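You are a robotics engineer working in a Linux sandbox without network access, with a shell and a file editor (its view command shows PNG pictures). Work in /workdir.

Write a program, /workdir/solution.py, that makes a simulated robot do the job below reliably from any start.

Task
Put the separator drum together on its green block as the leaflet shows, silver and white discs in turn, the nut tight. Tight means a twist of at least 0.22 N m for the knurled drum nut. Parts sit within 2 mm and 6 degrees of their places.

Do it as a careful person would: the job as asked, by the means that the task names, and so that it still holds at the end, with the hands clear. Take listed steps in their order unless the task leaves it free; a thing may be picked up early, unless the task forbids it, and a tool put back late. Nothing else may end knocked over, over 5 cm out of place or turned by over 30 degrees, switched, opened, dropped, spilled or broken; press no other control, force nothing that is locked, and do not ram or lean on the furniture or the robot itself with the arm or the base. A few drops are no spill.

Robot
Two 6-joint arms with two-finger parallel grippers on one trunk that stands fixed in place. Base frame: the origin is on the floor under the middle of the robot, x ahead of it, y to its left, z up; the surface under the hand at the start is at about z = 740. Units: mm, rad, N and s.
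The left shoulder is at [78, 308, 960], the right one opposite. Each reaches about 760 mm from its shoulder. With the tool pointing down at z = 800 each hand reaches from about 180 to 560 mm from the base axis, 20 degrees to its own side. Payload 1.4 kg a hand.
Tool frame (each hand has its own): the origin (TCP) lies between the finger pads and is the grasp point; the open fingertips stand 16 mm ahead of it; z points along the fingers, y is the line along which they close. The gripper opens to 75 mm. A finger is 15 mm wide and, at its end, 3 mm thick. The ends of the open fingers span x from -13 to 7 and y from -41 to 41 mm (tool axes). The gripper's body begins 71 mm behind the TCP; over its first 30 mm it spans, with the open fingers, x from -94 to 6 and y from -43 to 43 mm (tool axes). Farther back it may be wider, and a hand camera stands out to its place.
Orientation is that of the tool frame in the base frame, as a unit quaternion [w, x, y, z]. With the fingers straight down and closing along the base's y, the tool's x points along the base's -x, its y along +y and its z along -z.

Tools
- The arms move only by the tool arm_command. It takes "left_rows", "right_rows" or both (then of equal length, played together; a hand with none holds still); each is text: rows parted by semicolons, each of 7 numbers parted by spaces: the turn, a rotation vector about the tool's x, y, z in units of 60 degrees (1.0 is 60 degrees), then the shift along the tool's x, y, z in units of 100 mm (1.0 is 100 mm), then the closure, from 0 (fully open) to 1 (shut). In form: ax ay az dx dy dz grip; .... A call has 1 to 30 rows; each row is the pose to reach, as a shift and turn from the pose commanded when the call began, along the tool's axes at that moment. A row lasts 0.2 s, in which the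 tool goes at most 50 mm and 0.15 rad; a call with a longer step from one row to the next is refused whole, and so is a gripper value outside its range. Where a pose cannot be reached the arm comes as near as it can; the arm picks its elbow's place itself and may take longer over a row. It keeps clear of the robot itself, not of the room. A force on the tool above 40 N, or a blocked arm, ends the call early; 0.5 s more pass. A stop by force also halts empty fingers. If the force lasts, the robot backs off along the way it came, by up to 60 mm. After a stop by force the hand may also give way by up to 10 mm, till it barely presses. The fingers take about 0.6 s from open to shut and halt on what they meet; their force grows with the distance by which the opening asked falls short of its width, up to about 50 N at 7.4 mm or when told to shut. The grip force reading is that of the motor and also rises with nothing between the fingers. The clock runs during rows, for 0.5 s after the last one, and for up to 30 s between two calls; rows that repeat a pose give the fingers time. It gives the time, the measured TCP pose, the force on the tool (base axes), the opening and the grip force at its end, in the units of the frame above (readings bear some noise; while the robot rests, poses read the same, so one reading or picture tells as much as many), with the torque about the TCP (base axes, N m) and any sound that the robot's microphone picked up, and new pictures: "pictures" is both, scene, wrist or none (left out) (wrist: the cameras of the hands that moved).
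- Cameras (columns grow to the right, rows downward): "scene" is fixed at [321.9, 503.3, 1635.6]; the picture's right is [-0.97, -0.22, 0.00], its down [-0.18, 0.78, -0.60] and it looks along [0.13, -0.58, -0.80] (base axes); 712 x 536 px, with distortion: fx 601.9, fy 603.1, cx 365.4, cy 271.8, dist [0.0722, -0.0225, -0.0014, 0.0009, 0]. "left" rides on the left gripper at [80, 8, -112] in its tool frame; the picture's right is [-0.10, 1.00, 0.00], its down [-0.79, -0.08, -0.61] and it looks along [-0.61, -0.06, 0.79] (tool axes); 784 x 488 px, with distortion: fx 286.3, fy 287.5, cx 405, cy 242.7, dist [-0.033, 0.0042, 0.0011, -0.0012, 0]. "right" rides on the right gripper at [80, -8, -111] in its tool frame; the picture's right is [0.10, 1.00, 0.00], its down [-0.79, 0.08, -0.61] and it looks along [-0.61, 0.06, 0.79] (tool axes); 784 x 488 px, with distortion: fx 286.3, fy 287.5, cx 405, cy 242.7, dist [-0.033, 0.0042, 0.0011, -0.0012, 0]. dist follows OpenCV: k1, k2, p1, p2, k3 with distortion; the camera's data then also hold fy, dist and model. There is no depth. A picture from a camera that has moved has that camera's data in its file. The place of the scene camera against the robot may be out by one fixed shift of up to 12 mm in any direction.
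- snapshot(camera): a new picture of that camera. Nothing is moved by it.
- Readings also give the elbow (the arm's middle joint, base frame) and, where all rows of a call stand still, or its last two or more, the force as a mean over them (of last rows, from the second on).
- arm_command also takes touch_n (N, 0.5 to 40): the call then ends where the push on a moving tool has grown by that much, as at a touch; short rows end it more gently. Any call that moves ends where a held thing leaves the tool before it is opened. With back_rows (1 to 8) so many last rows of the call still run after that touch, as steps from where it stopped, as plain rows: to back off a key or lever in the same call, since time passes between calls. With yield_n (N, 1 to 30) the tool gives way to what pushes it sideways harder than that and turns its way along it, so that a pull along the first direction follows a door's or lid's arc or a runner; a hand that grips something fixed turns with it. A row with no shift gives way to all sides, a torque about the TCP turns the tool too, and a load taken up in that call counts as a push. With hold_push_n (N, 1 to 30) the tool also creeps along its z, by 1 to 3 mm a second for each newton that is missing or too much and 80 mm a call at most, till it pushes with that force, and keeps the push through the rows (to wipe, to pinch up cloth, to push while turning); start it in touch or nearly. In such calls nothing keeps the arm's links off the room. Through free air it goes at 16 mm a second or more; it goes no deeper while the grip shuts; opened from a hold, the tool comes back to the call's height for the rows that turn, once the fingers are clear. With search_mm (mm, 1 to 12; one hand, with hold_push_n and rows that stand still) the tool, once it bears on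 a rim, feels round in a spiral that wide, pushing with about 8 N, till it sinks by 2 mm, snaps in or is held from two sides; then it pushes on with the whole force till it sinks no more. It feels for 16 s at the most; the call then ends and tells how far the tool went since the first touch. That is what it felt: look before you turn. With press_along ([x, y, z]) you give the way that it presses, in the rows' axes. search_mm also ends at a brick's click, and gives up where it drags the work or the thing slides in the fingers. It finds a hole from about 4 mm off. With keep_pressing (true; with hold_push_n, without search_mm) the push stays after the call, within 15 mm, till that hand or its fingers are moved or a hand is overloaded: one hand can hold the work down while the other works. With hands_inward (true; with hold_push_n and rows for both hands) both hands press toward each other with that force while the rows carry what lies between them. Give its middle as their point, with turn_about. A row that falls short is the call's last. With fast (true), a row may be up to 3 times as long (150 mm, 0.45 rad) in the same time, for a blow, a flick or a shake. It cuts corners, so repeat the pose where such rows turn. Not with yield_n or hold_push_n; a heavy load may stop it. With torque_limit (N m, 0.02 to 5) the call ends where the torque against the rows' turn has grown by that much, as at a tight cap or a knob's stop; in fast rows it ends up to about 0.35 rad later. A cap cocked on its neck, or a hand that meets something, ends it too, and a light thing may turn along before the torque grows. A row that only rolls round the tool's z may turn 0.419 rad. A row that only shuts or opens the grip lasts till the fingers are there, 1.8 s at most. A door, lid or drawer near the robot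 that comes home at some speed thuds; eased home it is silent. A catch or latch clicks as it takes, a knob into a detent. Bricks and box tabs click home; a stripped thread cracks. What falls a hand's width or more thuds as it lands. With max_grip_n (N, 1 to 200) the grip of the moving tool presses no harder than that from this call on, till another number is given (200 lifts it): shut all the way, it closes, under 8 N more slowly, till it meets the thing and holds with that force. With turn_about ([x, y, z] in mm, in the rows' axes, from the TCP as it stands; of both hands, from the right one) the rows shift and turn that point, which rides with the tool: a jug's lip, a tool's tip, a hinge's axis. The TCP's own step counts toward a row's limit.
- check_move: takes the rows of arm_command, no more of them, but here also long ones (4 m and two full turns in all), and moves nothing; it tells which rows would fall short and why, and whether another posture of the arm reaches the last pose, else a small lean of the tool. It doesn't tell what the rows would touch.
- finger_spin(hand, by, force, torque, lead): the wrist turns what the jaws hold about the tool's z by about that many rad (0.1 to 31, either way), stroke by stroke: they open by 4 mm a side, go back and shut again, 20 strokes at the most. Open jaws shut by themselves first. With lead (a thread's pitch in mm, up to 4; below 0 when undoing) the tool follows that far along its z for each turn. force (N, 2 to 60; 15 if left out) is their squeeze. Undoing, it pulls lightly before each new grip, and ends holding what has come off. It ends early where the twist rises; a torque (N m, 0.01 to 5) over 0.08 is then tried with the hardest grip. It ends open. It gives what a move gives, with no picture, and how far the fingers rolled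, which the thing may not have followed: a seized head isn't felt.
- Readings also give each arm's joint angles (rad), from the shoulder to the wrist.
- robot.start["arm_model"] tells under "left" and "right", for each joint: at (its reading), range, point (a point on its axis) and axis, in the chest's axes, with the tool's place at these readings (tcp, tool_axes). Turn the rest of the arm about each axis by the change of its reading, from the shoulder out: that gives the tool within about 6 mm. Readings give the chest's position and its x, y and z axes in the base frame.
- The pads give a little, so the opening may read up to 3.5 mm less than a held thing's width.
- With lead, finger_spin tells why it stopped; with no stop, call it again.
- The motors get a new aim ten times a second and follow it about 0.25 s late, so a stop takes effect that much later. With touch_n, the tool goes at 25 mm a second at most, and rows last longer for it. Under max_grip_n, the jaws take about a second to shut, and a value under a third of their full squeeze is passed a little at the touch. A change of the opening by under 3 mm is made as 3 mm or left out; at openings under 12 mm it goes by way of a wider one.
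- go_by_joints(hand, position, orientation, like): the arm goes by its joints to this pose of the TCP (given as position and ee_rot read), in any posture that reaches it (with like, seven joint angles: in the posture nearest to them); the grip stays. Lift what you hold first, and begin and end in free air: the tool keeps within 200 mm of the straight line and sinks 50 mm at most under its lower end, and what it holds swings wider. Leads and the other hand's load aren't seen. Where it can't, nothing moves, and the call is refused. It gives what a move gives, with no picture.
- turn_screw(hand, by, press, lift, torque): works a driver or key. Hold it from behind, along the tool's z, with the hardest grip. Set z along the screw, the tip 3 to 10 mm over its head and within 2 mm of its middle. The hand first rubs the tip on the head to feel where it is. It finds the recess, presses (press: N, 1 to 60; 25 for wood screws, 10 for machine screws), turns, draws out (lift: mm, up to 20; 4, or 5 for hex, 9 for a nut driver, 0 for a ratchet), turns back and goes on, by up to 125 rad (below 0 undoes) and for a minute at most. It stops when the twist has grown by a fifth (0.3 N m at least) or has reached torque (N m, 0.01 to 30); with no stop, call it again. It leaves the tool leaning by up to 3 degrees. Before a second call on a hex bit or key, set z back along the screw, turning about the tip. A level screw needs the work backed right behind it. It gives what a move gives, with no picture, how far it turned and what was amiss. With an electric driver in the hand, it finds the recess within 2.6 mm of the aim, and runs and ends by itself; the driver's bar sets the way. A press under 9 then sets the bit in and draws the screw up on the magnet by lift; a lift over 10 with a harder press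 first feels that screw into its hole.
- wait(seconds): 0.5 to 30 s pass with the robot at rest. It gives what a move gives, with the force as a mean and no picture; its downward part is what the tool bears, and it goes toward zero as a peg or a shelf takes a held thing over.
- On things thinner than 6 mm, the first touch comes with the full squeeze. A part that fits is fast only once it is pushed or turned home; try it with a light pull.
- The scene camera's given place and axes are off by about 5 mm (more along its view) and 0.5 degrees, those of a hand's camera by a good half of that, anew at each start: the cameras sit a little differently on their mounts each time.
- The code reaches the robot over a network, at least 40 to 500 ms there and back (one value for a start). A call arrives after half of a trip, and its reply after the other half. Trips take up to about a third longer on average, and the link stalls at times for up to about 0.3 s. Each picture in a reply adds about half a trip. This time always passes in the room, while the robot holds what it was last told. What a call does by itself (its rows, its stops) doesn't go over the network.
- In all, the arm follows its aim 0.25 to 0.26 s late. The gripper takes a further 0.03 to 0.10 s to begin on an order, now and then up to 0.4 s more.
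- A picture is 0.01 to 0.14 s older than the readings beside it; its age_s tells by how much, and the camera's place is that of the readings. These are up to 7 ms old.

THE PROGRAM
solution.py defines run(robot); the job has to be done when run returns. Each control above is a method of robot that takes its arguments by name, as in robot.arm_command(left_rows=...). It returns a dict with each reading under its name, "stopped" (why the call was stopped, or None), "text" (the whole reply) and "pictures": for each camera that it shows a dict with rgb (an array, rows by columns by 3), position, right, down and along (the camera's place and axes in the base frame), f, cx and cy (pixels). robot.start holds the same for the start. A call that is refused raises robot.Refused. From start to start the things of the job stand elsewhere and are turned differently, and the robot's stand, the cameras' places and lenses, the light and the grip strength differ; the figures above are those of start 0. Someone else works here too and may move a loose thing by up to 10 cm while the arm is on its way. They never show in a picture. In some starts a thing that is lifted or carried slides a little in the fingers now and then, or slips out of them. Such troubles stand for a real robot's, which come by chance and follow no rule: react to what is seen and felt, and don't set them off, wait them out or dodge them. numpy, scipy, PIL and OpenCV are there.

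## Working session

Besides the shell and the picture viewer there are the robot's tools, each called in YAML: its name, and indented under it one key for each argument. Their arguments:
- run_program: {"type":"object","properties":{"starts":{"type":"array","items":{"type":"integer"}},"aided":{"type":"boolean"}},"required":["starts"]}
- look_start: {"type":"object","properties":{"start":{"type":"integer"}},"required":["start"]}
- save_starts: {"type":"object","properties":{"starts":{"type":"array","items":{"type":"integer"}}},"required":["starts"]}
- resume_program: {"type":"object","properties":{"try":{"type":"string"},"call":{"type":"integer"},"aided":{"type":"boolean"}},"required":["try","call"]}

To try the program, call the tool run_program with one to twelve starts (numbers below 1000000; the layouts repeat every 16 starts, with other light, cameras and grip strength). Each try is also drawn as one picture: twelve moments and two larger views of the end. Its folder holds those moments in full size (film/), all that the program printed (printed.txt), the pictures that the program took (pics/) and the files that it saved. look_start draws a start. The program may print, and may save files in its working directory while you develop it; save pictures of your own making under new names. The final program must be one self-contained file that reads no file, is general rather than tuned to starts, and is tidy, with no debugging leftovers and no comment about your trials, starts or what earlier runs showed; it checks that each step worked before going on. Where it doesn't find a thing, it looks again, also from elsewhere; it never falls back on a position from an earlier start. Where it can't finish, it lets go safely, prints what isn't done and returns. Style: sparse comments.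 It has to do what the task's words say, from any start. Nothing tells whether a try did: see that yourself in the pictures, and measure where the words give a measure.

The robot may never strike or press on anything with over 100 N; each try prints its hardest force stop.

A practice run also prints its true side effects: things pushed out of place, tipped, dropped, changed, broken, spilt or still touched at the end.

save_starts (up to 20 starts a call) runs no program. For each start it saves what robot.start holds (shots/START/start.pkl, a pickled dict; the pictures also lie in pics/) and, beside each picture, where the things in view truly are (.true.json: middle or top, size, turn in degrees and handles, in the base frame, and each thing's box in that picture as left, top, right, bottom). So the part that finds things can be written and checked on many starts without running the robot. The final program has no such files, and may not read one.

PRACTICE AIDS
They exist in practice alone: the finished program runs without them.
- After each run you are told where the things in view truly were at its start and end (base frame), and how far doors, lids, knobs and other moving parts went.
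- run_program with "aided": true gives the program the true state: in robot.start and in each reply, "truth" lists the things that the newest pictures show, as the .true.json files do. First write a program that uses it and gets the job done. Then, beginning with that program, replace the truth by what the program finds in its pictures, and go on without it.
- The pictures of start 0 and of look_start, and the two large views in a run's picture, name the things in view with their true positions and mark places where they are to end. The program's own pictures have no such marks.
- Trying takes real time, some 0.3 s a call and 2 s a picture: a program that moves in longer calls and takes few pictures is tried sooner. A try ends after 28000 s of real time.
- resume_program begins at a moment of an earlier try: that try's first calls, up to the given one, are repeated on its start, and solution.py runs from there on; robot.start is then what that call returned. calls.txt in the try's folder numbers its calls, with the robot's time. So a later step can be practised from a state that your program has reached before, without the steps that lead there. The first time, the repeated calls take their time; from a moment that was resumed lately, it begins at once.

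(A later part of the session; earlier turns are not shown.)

View /workdir/v/sc0.png

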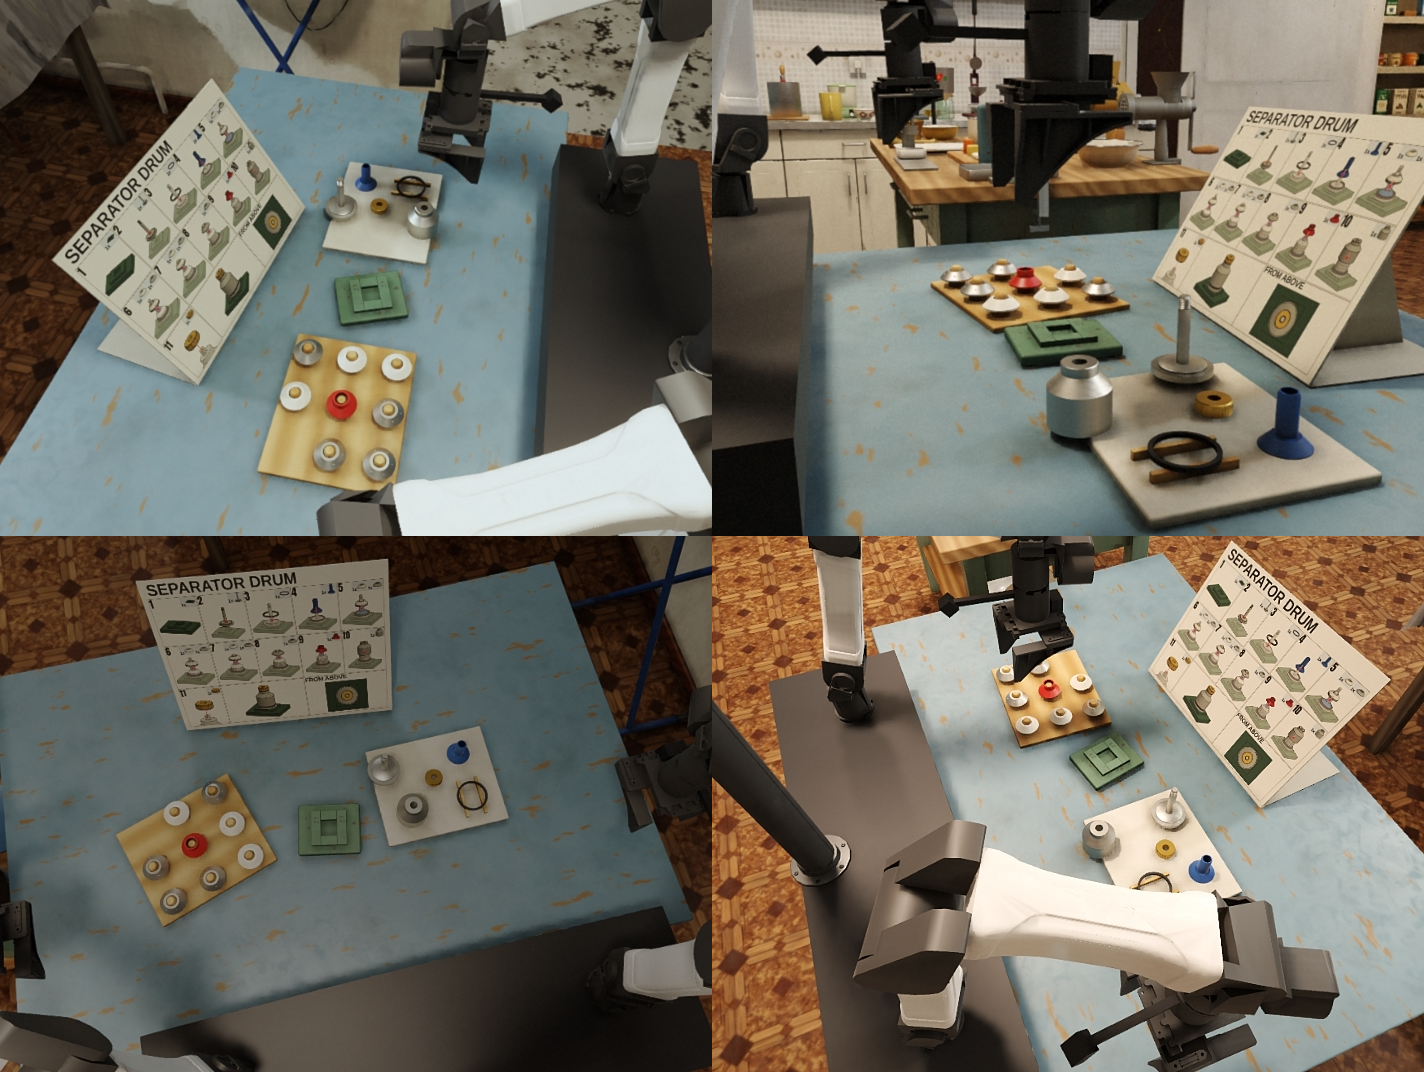

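View /workdir/v/sc1.png

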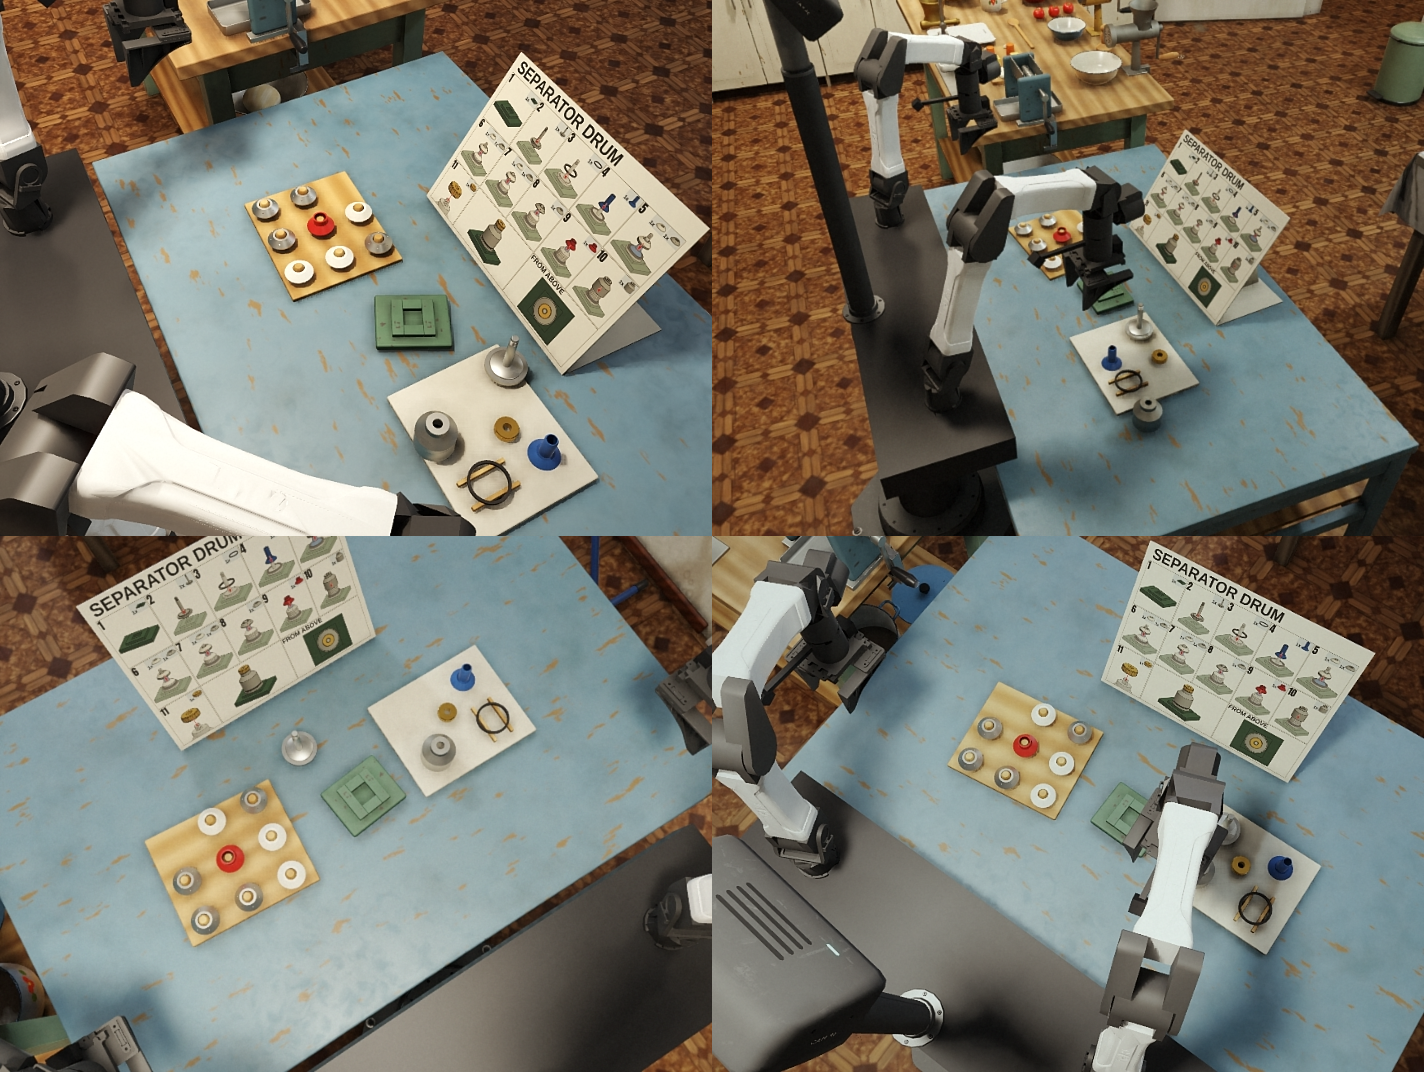

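View /workdir/v/sc2.png

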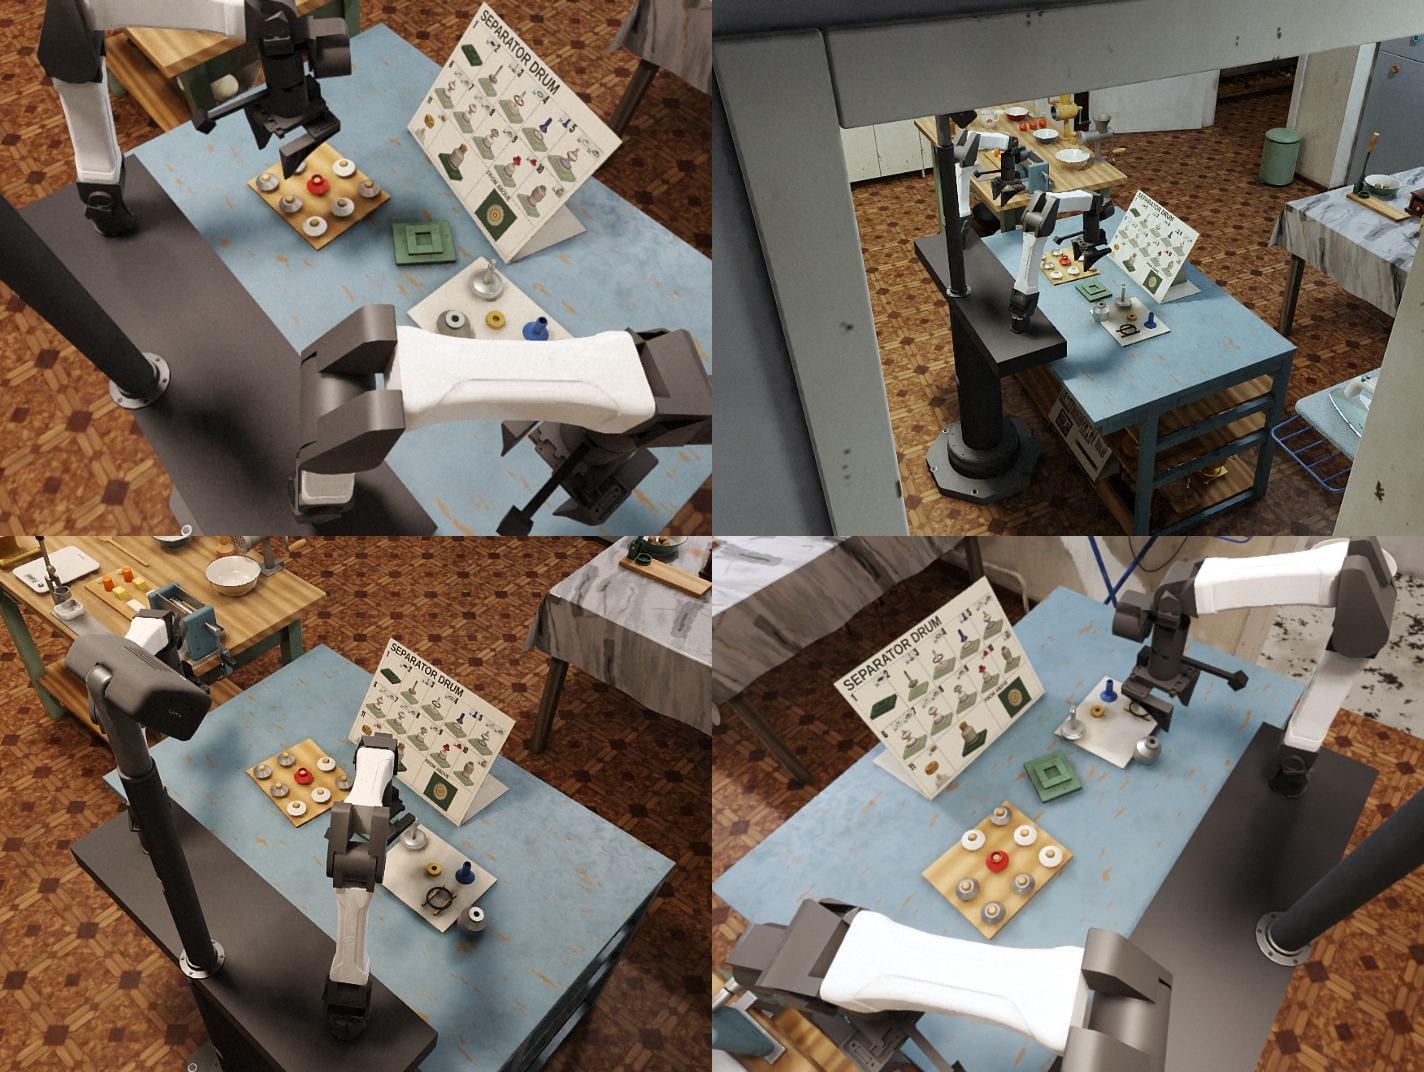

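View /workdir/v/sc3.png

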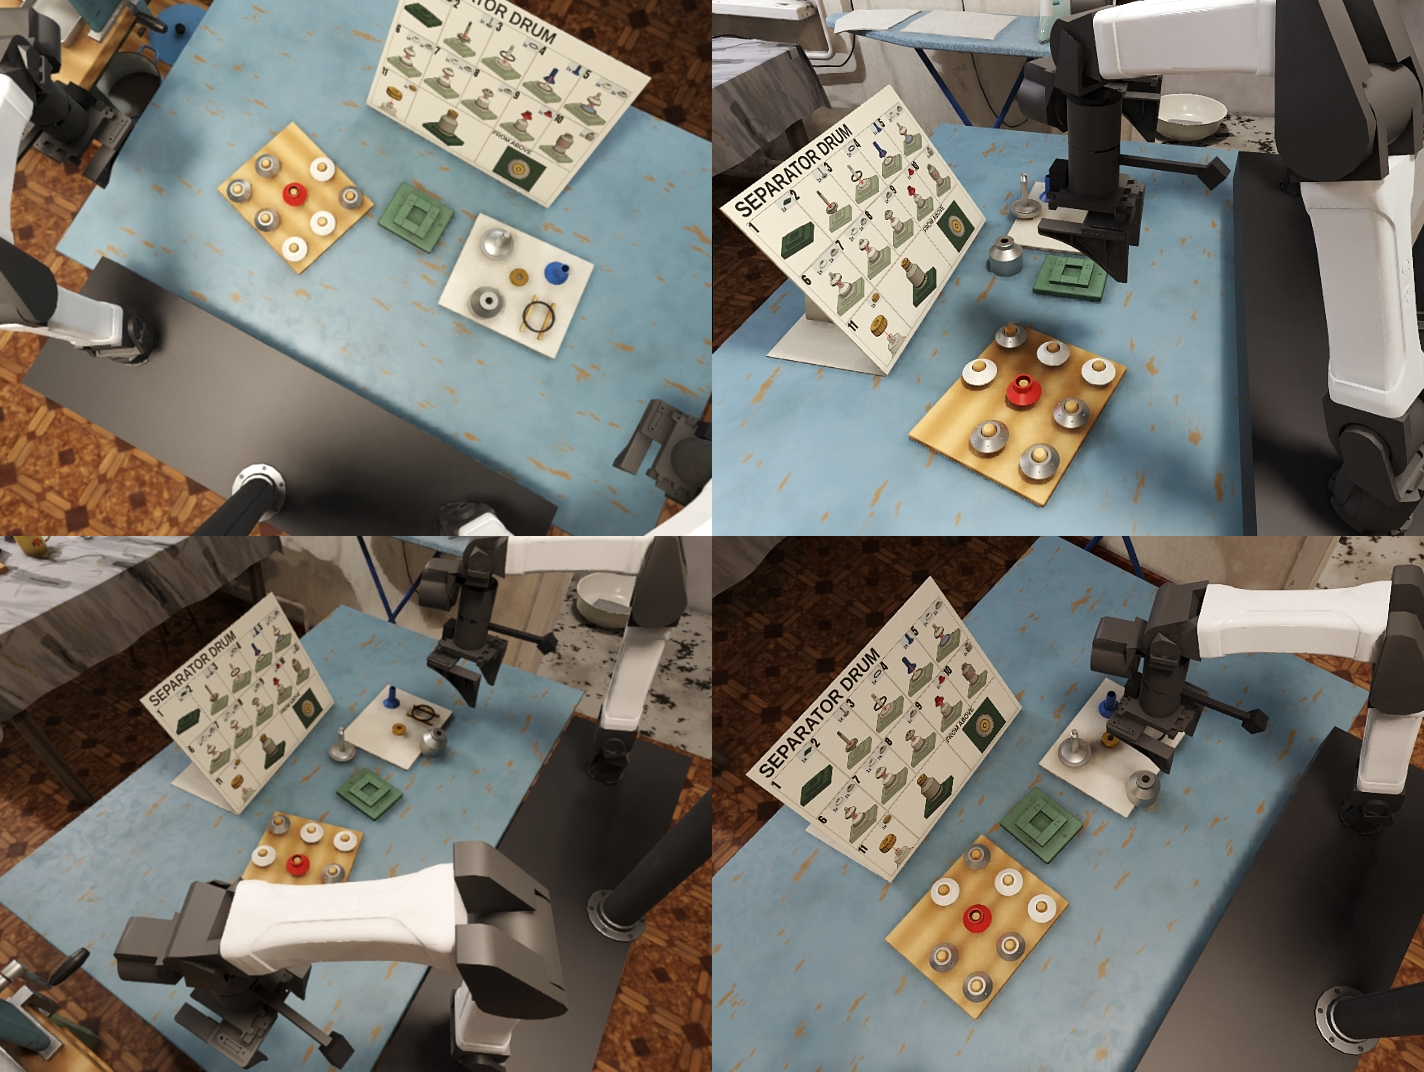

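```bash
cd /workdir; python3 -c "
import cv2
a=cv2.imread('shots/2/pics/000_scene.png')[10:210,120:410]
a=cv2.convertScaleAbs(a,alpha=1.6)
cv2.imwrite('v/a.png',cv2.resize(a,None,fx=5,fy=5,interpolation=cv2.INTER_CUBIC))
a=cv2.imread('shots/1/pics/000_scene.png')[240:536,200:700]
cv2.imwrite('v/b.png',cv2.resize(a,None,fx=3,fy=3,interpolation=cv2.INTER_CUBIC))
"
```

```text
(no output)
```

View /workdir/v/a.png

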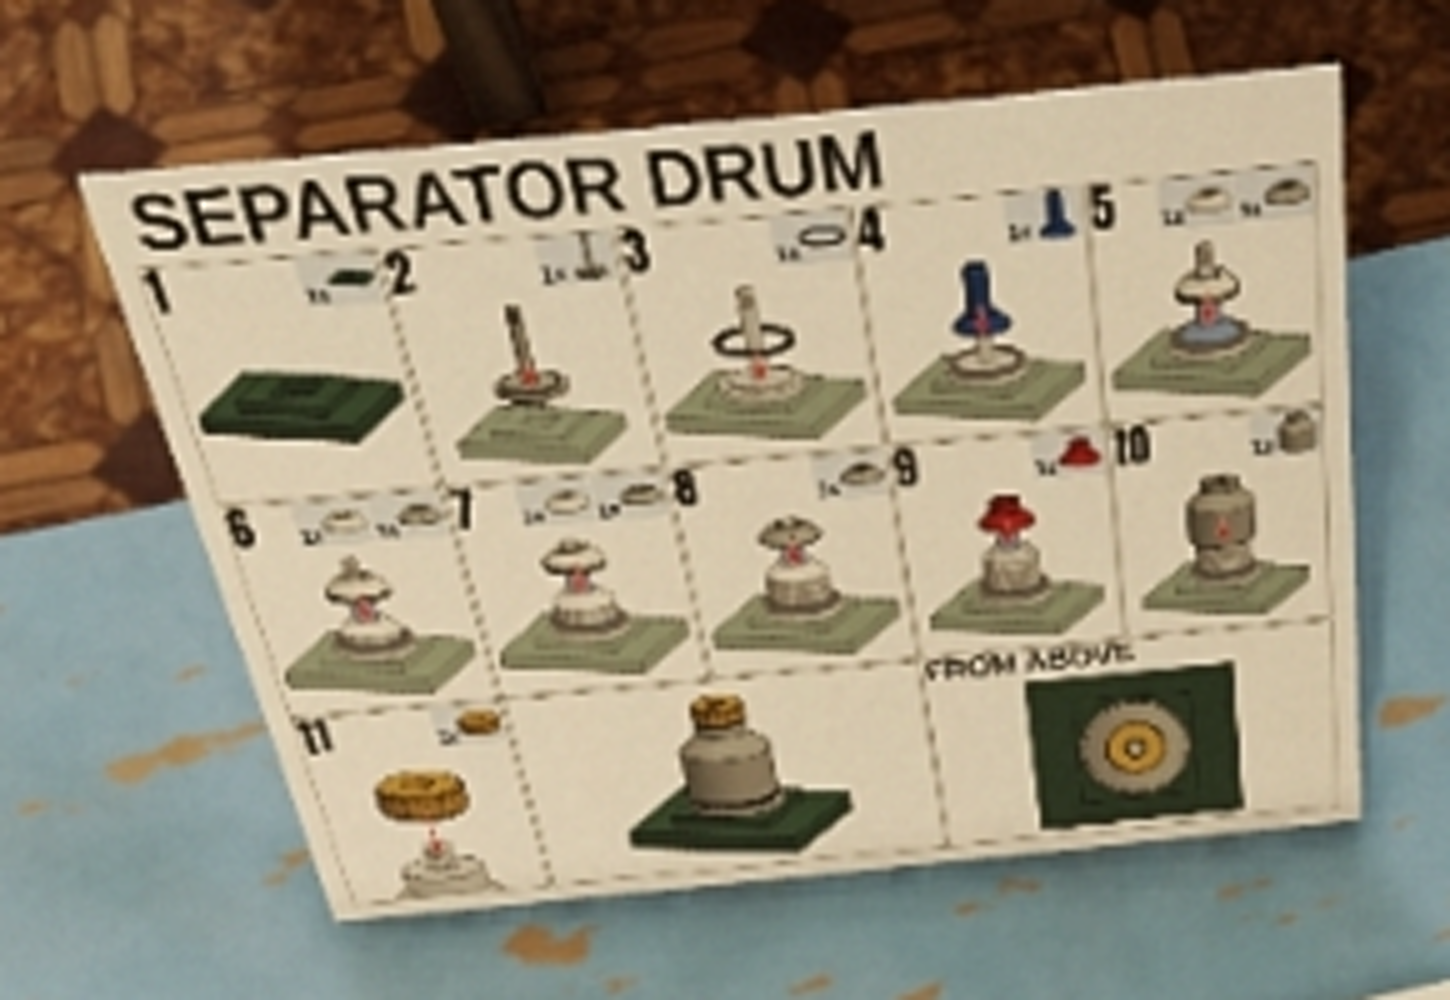

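View /workdir/v/b.png

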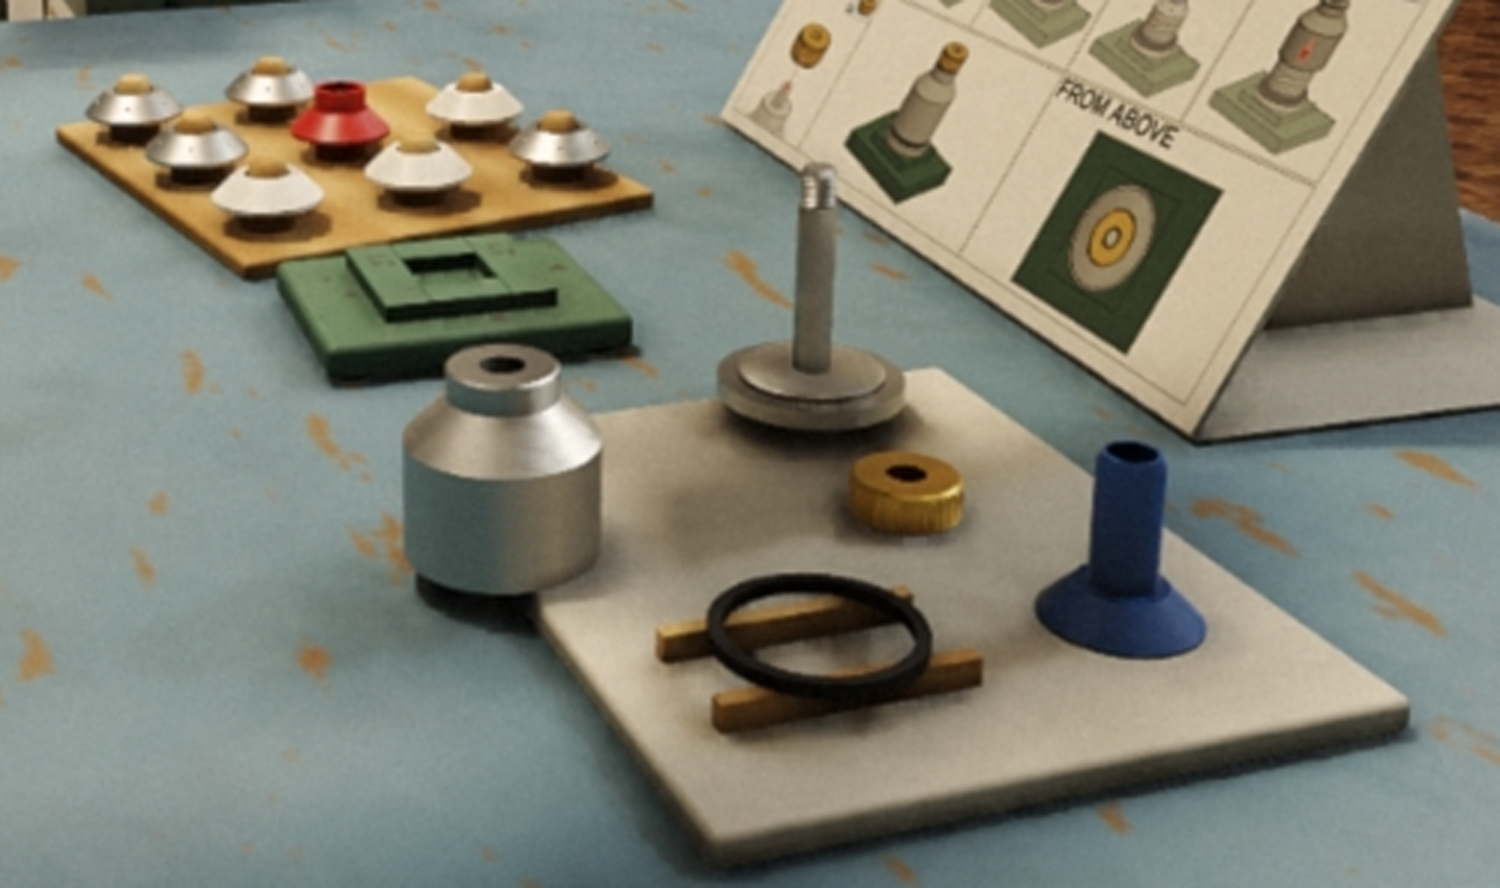

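```bash
cd /workdir
cat > base.py <<'E'
import numpy as np, pickle, time
from scipy.spatial.transform import Rotation as Rot
LOG=[]
def quat(q): return Rot.from_quat([q[1],q[2],q[3],q[0]]).as_matrix()
def rz(a): return Rot.from_euler('z',a,degrees=True).as_matrix()
def ry(a): return Rot.from_euler('y',a,degrees=True).as_matrix()
def rx(a): return Rot.from_euler('x',a,degrees=True).as_matrix()
DOWN=np.diag([-1.,1,-1])
class Arm:
    def __init__(s,robot,side):
        s.robot=robot; s.side=side; s.grip=0.; s.read(robot.start)
        s.cp=s.p.copy(); s.cR=s.R.copy()
    def read(s,r):
        s.r=r; s.p=np.array(r[s.side+'_position'],float); s.R=quat(r[s.side+'_ee_rot'])
    def go(s,p,R,grip=None,step=40,hold=0,tag='',**kw):
        if grip is not None: s.grip=grip
        d=s.cR.T@(np.array(p,float)-s.cp); w=Rot.from_matrix(s.cR.T@R).as_rotvec()
        n=int(max(1,np.ceil(np.linalg.norm(d)/step),np.ceil(np.linalg.norm(w)/0.13)))
        rows=[np.r_[w*k/n/(np.pi/3),d*k/n/100,s.grip] for k in range(1,n+1)]
        rows+= [rows[-1]]*hold
        r=s.robot.arm_command(**{s.side+'_rows':';'.join(' '.join('%.5f'%x for x in q) for q in rows)},**kw)
        s.cp=np.array(p,float); s.cR=R; s.read(r)
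        LOG.append(dict(tag=tag,side=s.side,cp=s.cp,cR=s.cR,r=r))
        print(tag,s.side,'t',r['t'],'cmd',np.round(s.cp,1),'err',np.round(s.p-s.cp,1),np.round(np.degrees(Rot.from_matrix(s.R@s.cR.T).as_rotvec()),2),'F',r[s.side+'_force'],'open',r[s.side+'_opening'],r[s.side+'_grasp_force'],r['stopped'])
        return r
def dump(): pickle.dump(LOG,open('log.pkl','wb'))
def thing(r,name): return [t for t in r['truth'] if t['name']==name]
E
cat > e1.py <<'E'
def run(robot):
  try:
    print(robot.start.keys()); print(robot.start['truth'])
    R=Arm(robot,'right'); L=Arm(robot,'left')
    b=np.array(thing(robot.start,'drum bottom')[0]['centre']); g=np.array(thing(robot.start,'green drum block')[0]['centre'])
    r=R.go([g[0],g[1],900],DOWN,pictures='both',tag='blk900'); print(r['text']); print(r['truth'])
    R.go([g[0],g[1],820],DOWN,pictures='wrist',tag='blk820')
    for i in range(6): R.go([g[0]+0.5*(i+1),g[1],820],DOWN,tag='dx')
    for i in range(6): R.go([g[0]+3,g[1]+0.5*(i+1),820],DOWN,tag='dy')
    for i in range(6): R.go([g[0]+3,g[1]+3,820+1*(i+1)],DOWN,tag='dz')
    for i in range(6): R.go([g[0]+3,g[1]+3,826-1*(i+1)],DOWN,tag='-dz')
    R.go([g[0],g[1],785],DOWN,pictures='wrist',tag='blk785')
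    R.go([g[0],g[1],900],DOWN)
    R.go([b[0],b[1],900],DOWN,pictures='wrist',tag='bot900')
    R.go([b[0],b[1],835],DOWN,pictures='wrist',tag='bot835')
    R.go([b[0],b[1],900],DOWN)
    for n in ['disc holder','rubber sealing ring','drum cover','knurled drum nut']:
        t=thing(robot.start,n)[0]; c=t['centre']
        R.go([c[0],c[1],900],DOWN)
        R.go([c[0],c[1],t['foot_top_z'][1]+28],DOWN,pictures='wrist',tag=n)
        R.go([c[0],c[1],900],DOWN)
    R.go([450,-100,960],DOWN@ry(0))
    R.go([500,-60,930],ry(-25)@DOWN,pictures='wrist',tag='leaflet')
    R.go([350,-250,960],DOWN)
    c=thing(robot.start,'red dividing cone')[0]['centre']
    L.go([c[0],c[1],920],DOWN,pictures='wrist',tag='pegs')
    L.go([c[0],c[1],812],DOWN,pictures='wrist',tag='red')
    L.go([c[0],c[1],920],DOWN)
    c=thing(robot.start,'silver disc')[0]['centre']
    L.go([c[0],c[1],920],DOWN)
    L.go([c[0],c[1],802],DOWN,pictures='wrist',tag='silver')
    L.go([c[0],c[1],920],DOWN,grip=1,hold=4,pictures='wrist',tag='shut')
    L.go([c[0],c[1],920],DOWN,grip=0.5,hold=4,pictures='wrist',tag='half')
  finally: dump()
E
cat base.py e1.py > solution.py
```

```text
(no output)
```

run_program:
  starts: [0]
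  aided: true

```text
start 0: the program ran to its end; ended at 56 s after 53 calls; force stops 0; side effects: none; picture: runs/002_start0/film.png
truly, at the start (base frame, mm): green drum block middle [454.0, -79.0, 752.0], turned -158.0 degrees; drum bottom middle [556.0, -270.0, 794.0], turned -19.0 degrees; rubber sealing ring middle [431.0, -356.0, 761.0], turned 1.0 degrees; disc holder middle [525.0, -354.0, 775.0], turned 1.0 degrees; silver disc middle [377.0, 134.0, 768.0], turned 2.0 degrees; white disc middle [380.0, 54.0, 768.0], turned 2.0 degrees; silver disc middle [449.0, 216.0, 768.0], turned 2.0 degrees; white disc middle [525.0, 139.0, 768.0], turned 2.0 degrees; silver disc middle [528.0, 59.0, 768.0], turned 2.0 degrees; white disc middle [454.0, 57.0, 768.0], turned 2.0 degrees; silver disc middle [375.0, 214.0, 768.0], turned 2.0 degrees; red dividing cone middle [451.0, 136.0, 773.0], turned 2.0 degrees; drum cover middle [391.0, -261.0, 779.0], turned -64.0 degrees; knurled drum nut middle [484.0, -293.0, 756.0], turned 1.0 degrees; white drying board middle [472.0, -295.0, 749.0], turned 1.0 degrees; noodle machine crank middle [574.0, 644.0, 927.0], turned to 0.0 degrees (shut 0.0, open 360.0)
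truly, at the end (base frame, mm): green drum block middle [454.0, -79.0, 752.0], turned -158.0 degrees; drum bottom middle [556.0, -270.0, 794.0], turned -19.0 degrees; rubber sealing ring middle [431.0, -356.0, 761.0], turned 1.0 degrees; disc holder middle [525.0, -354.0, 775.0], turned 1.0 degrees; silver disc middle [377.0, 134.0, 768.0], turned 2.0 degrees; white disc middle [380.0, 54.0, 768.0], turned 2.0 degrees; silver disc middle [449.0, 216.0, 768.0], turned 2.0 degrees; white disc middle [525.0, 139.0, 768.0], turned 2.0 degrees; silver disc middle [528.0, 59.0, 768.0], turned 2.0 degrees; white disc middle [454.0, 57.0, 768.0], turned 2.0 degrees; silver disc middle [375.0, 214.0, 768.0], turned 2.0 degrees; red dividing cone middle [451.0, 136.0, 773.0], turned 2.0 degrees; drum cover middle [391.0, -261.0, 779.0], turned -64.0 degrees; knurled drum nut middle [484.0, -293.0, 756.0], turned 1.0 degrees; peg board middle [451.0, 136.0, 760.0], turned 2.0 degrees; white drying board middle [472.0, -295.0, 749.0], turned 1.0 degrees
truly, parts that move: noodle machine crank turns from 0 (shut) to 360 (open) degrees: 0 at the start, 0 to 0 on the way, 0 at the end
.1 116.   11.3] [ 0.11 -0.11 -0.8 ] F [0.4, 1.3, 2.5] open 75.0 0.0 None
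 right t 30.2 cmd [ 525. -354.  900.] err [-60.6 117.3 -16.4] [ 0.11 -0.23 -0.69] F [0.6, 0.0, -2.3] open 75.0 0.1 None
 right t 31.4 cmd [ 431. -356.  900.] err [-66.3 113.1  -3.2] [-0.11  1.49  0.34] F [8.4, 0.2, 1.8] open 75.0 0.2 None
rubber sealing ring right t 32.6 cmd [ 431. -356.  791.] err [-69.2 112.6   5.3] [-0.11  1.15  0.34] F [0.6, -0.9, 4.9] open 75.0 0.1 None
 right t 33.8 cmd [ 431. -356.  900.] err [-56.5 114.4 -11.7] [ 0.34 -1.26  0.34] F [-0.3, -1.0, -2.3] open 75.0 0.1 None
 right t 35.0 cmd [ 391. -261.  900.] err [-58.8 114.3  -6.8] [0.23 0.34 1.95] F [6.6, 3.1, 0.2] open 75.0 0.0 None
drum cover right t 35.9 cmd [ 391. -261.  836.] err [-65.4 113.4   4.1] [0.   0.8  0.69] F [0.9, 0.6, 2.4] open 75.0 0.0 None
 right t 36.9 cmd [ 391. -261.  900.] err [-57.4 118.1 -10.1] [ 0.8  -0.92  0.57] F [0.4, -1.0, -2.5] open 75.0 0.0 None
 right t 38.1 cmd [ 484. -293.  900.] err [-59.8 119.6  -1. ] [ 0.8  -1.95 -1.26] F [-8.5, -1.8, -2.0] open 75.0 0.1 None
knurled drum nut right t 39.3 cmd [ 484. -293.  791.] err [-67.2 115.7   9.8] [ 0.    0.46 -0.46] F [-0.3, 1.5, 1.9] open 75.0 0.0 None
 right t 40.5 cmd [ 484. -293.  900.] err [-58.7 117.9 -11.1] [ 0.57 -1.26 -0.23] F [-0.8, 0.4, -2.0] open 75.0 0.1 None
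 right t 42.1 cmd [ 450. -100.  960.] err [-56.4  77.4  -9.1] [ 1.37 -1.26  1.15] F [-12.7, -8.8, -4.7] open 75.0 0.1 None
leaflet right t 43.5 cmd [500. -60. 930.] err [-65.2  70.9 -27.3] [-1.28  3.55  1.01] F [10.5, 8.9, 1.5] open 75.0 0.1 None
 right t 45.5 cmd [ 350. -250.  960.] err [-48.7  77.3 -19.4] [-0.8  -1.6  -1.26] F [5.0, 4.0, 1.6] open 75.0 0.0 None
pegs left t 47.9 cmd [451. 136. 920.] err [ 5.8 -2.5  3.4] [-1.37 -2.29 -1.26] F [-9.5, 2.5, -3.7] open 75.0 0.1 None
red left t 49.1 cmd [451. 136. 812.] err [-4.1 -0.3 11. ] [-0.23  0.8  -0.57] F [0.3, -0.2, 1.1] open 75.0 0.1 None
 left t 50.3 cmd [451. 136. 920.] err [  4.6  -3.9 -14.3] [-0.69 -0.57 -0.57] F [1.9, -0.6, -2.2] open 75.0 0.0 None
 left t 51.3 cmd [377. 134. 920.] err [-6.   3.   0.6] [ 0.57  2.41 -1.26] F [5.3, -1.9, 1.8] open 75.0 0.1 None
silver left t 52.4 cmd [377. 134. 802.] err [-6.4  1.9  7.1] [ 0.    1.38 -0.69] F [0.6, -1.0, 1.7] open 75.0 0.2 None
shut left t 54.4 cmd [377. 134. 920.] err [-1.3  0.4 -5.6] [-0.34  0.69 -0.8 ] F [-0.9, 1.5, -2.8] open 0.0 38.5 None
half left t 56.2 cmd [377. 134. 920.] err [-1.3  0.3 -5.4] [-0.34  0.69 -0.8 ] F [1.0, -0.6, -1.6] open 37.9 0.0 None
```

```bash
cd /workdir; ls runs/002_start0 runs/002_start0/pics | head -80; cut -c1-260 runs/002_start0/printed.txt | head -60; head -20 runs/002_start0/calls.txt | cut -c1-300
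```

```text
runs/002_start0:
calls.txt
film
film.png
log.pkl
pics
printed.txt
solution.py

runs/002_start0/pics:
000_left.json
000_left.png
000_right.json
000_right.png
000_scene.json
000_scene.png
001_right.json
001_right.png
001_scene.json
001_scene.png
002_right.json
002_right.png
030_right.json
030_right.png
033_right.json
033_right.png
034_right.json
034_right.png
037_right.json
037_right.png
041_right.json
041_right.png
045_right.json
045_right.png
048_right.json
048_right.png
052_right.json
052_right.png
055_left.json
055_left.png
056_left.json
056_left.png
060_left.json
060_left.png
061_left.json
061_left.png
062_left.json
062_left.png
dict_keys(['stopped', 'text', 't', 'left_position', 'left_ee_rot', 'left_force', 'left_moment', 'left_opening', 'left_grasp_force', 'left_joint angles', 'left_elbow', 'right_position', 'right_ee_rot', 'right_force', 'right_moment', 'right_opening', 'right_gras
[{'name': 'green drum block', 'centre': [454.0, -79.0, 752.0], 'size': [120.0, 100.0, 24.0], 'yaw': -158.0, 'tilt': 0, 'foot_top_z': [740.0, 764.0]}, {'name': 'drum bottom', 'centre': [556.0, -270.0, 794.0], 'size': [64.0, 64.0, 89.0], 'yaw': -19.0, 'tilt': 0,
blk900 right t 2.0 cmd [454. -79. 900.] err [0.1 0.4 1.8] [ 1.37 -1.03  0.69] F [-13.5, -7.8, -4.2] open 75.0 0.0 None
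t: 2.0
left_position: [286.7, 422.5, 958.0]
left_ee_rot: [-0.009, -0.008, 1.0, 0.0]
left_force: [0.1, 0.5, 0.8]
left_moment: [-0.02, 0.01, -0.01]
left_opening: 75.0
left_grasp_force: 0.1
left_joint angles: [-0.422, 0.115, 0.0, 1.794, 1.248, 1.578, -0.407]
left_elbow: [106.1, 321.0, 1222.0]
right_position: [454.1, -78.6, 901.8]
right_ee_rot: [0.009, -0.006, 1.0, 0.012]
right_force: [-13.5, -7.8, -4.2]
right_moment: [0.13, -0.02, 0.09]
right_opening: 75.0
right_grasp_force: 0.0
right_joint angles: [0.464, 0.944, 0.0, 0.754, 1.417, 1.557, 0.452]
right_elbow: [269.1, -195.1, 1115.1]
right joints allow a turn about the tool's z of: [1.571, -2.618]
chest position: [-0.1, 0.0, 960.2]
chest axes: [[1.0, 0.0, 0.0], [0.0, 1.0, 0.0], [0.0, 0.0, 1.0]]
[{'name': 'green drum block', 'centre': [454.0, -79.0, 752.0], 'size': [120.0, 100.0, 24.0], 'yaw': -158.0, 'tilt': 0, 'foot_top_z': [740.0, 764.0]}, {'name': 'drum bottom', 'centre': [556.0, -270.0, 794.0], 'size': [64.0, 64.0, 89.0], 'yaw': -19.0, 'tilt': 0,
blk820 right t 3.1 cmd [454. -79. 820.] err [-2.3 -0.5  8.3] [0.57 0.46 0.46] F [0.9, -1.2, 2.2] open 75.0 0.0 None
dx right t 3.9 cmd [454.5 -79.  820. ] err [0.9 1.3 7.5] [ 1.03 -0.46  0.46] F [1.0, 0.1, 2.0] open 75.0 0.1 None
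dx right t 4.7 cmd [455. -79. 820.] err [0.4 1.1 7.4] [ 1.03 -0.46  0.46] F [-4.0, -1.9, 1.8] open 75.0 0.2 None
dx right t 5.5 cmd [455.5 -79.  820. ] err [-0.1  1.1  7.4] [ 1.03 -0.46  0.46] F [-5.5, -2.9, 1.1] open 75.0 0.1 None
dx right t 6.2 cmd [456. -79. 820.] err [-0.7  1.   7.3] [ 0.92 -0.34  0.46] F [-8.4, -5.3, 0.3] open 75.0 0.1 None
dx right t 7.0 cmd [456.5 -79.  820. ] err [-1.2  1.   7.4] [ 0.92 -0.34  0.46] F [-8.9, -5.4, -0.9] open 75.0 0.0 None
dx right t 7.8 cmd [457. -79. 820.] err [-1.5  1.1  6.9] [ 0.92 -0.34  0.46] F [-12.8, -6.2, -0.1] open 75.0 0.0 None
dy right t 8.5 cmd [457.  -78.5 820. ] err [-0.6  0.6  7.5] [ 1.03 -0.46  0.46] F [-13.3, -7.2, -0.4] open 75.0 0.0 None
dy right t 9.3 cmd [457. -78. 820.] err [-1.2  0.6  7. ] [ 1.03 -0.46  0.46] F [-12.9, -7.6, 0.4] open 75.0 0.1 None
dy right t 10.1 cmd [457.  -77.5 820. ] err [-1.2  0.2  7. ] [ 1.03 -0.46  0.46] F [-12.4, -6.8, 0.3] open 75.0 0.0 None
dy right t 10.8 cmd [457. -77. 820.] err [0.8 0.6 7.4] [ 1.15 -0.69  0.46] F [-13.0, -7.1, -0.9] open 75.0 0.1 None
dy right t 11.6 cmd [457.  -76.5 820. ] err [0.6 0.1 6.9] [ 1.15 -0.69  0.46] F [-12.0, -6.7, 0.0] open 75.0 0.0 None
dy right t 12.4 cmd [457. -76. 820.] err [ 0.6 -0.3  6.9] [ 1.15 -0.69  0.46] F [-11.7, -6.0, -0.7] open 75.0 0.0 None
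dz right t 13.2 cmd [457. -76. 821.] err [ 0.5 -0.3  6.4] [ 1.03 -0.57  0.46] F [-12.8, -7.1, -0.8] open 75.0 0.1 None
dz right t 13.9 cmd [457. -76. 822.] err [ 0.4 -0.4  5.4] [ 1.03 -0.57  0.46] F [-11.0, -6.1, -0.9] open 75.0 0.0 None
dz right t 14.7 cmd [457. -76. 823.] err [-0.3 -0.5  4.5] [ 0.92 -0.46  0.46] F [-11.9, -7.0, -0.7] open 75.0 0.0 None
dz right t 15.7 cmd [457. -76. 824.] err [ 0.  -0.7  4.8] [ 0.92 -0.46  0.46] F [-12.5, -7.4, -0.2] open 75.0 0.0 None
dz right t 16.4 cmd [457. -76. 825.] err [ 0.2 -0.3  5. ] [ 1.03 -0.46  0.46] F [-11.9, -6.7, -0.8] open 75.0 0.1 None
dz right t 17.2 cmd [457. -76. 826.] err [1. 0. 5.] [ 1.03 -0.57  0.57] F [-9.3, -4.8, -0.4] open 75.0 0.1 None
-dz right t 17.9 cmd [457. -76. 825.] err [1. 0. 6.] [ 1.03 -0.69  0.57] F [-7.8, -5.8, -0.4] open 75.0 0.1 None
-dz right t 18.7 cmd [457. -76. 824.] err [1.  0.2 6.9] [ 1.03 -0.69  0.57] F [-6.5, -4.0, 1.1] open 75.0 0.0 None
-dz right t 19.5 cmd [457. -76. 823.] err [1.2 0.3 7.8] [ 1.15 -0.69  0.57] F [-6.7, -3.5, 1.0] open 75.0 0.1 None
-dz right t 20.2 cmd [457. -76. 822.] err [1.2 0.3 8.8] [ 1.15 -0.69  0.57] F [-6.0, -3.8, 0.6] open 75.0 0.1 None
-dz right t 21.0 cmd [457. -76. 821.] err [1.2 0.4 9.7] [ 1.15 -0.69  0.57] F [-5.7, -3.9, 1.6] open 75.0 0.1 None
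-dz right t 21.8 cmd [457. -76. 820.] err [ 1.2  0.5 10.6] [ 1.15 -0.69  0.57] F [-5.0, -3.5, 0.5] open 75.0 0.0 None
blk785 right t 22.5 cmd [454. -79. 785.] err [-3.3 -0.4 13.1] [0.46 0.46 0.57] F [0.2, -1.0, 1.4] open 75.0 0.1 None
 right t 23.7 cmd [454. -79. 900.] err [  5.7   3.2 -16.5] [ 0.92 -0.46  0.46] F [0.9, 0.7, -1.5] open 75.0 0.1 None
bot900 right t 24.9 cmd [ 556. -270.  900.] err [-60.7 115.    5.5] [ 0.57 -1.15 -1.49] F [-13.7, -4.7, -3.0] open 75.0 0.1 None
bot835 right t 26.0 cmd [ 556. -270.  835.] err [-66.6 113.3  -2. ] [-0.23  1.26 -1.03] F [10.1, 2.1, 1.0] open 75.0 0.1 None
 right t 27.0 cmd [ 556. -270.  900.] err [-52.6 117.2  -2.9] [ 1.03 -2.75 -0.92] F [-3.7, -1.2, -1.3] open 75.0 0.1 None
 right t 28.2 cmd [ 525. -354.  900.] err [-67.4 117.2  -7.1] [-0.11  1.95 -1.49] F [9.9, 1.7, 1.4] open 75.0 0.1 None
disc holder right t 29.1 cmd [ 525. -354.  828.] err [-65.1 116.   11.3] [ 0.11 -0.11 -0.8 ] F [0.4, 1.3, 2.5] open 75.0 0.0 None
 right t 30.2 cmd [ 525. -354.  900.] err [-60.6 117.3 -16.4] [ 0.11 -0.23 -0.69] F [0.6, 0.0, -2.3] open 75.0 0.1 None
 right t 31.4 cmd [ 431. -356.  900.] err [-66.3 113.1  -3.2] [-0.11  1.49  0.34] F [8.4, 0.2, 1.8] open 75.0 0.2 None
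rubber sealing ring right t 32.6 cmd [ 431. -356.  791.] err [-69.2 112.6   5.3] [-0.11  1.15  0.34] F [0.6, -0.9, 4.9] open 75.0 0.1 None
 right t 33.8 cmd [ 431. -356.  900.] err [-56.5 114.4 -11.7] [ 0.34 -1.26  0.34] F [-0.3, -1.0, -2.3] open 75.0 0.1 None
1 2.0 s arm_command
2 3.1 s arm_command
3 3.9 s arm_command
4 4.7 s arm_command
5 5.5 s arm_command
6 6.2 s arm_command
7 7.0 s arm_command
8 7.8 s arm_command
9 8.5 s arm_command
10 9.3 s arm_command
11 10.1 s arm_command
12 10.8 s arm_command
13 11.6 s arm_command
14 12.4 s arm_command
15 13.2 s arm_command
16 13.9 s arm_command
17 14.7 s arm_command
18 15.7 s arm_command
19 16.4 s arm_command
20 17.2 s arm_command
```

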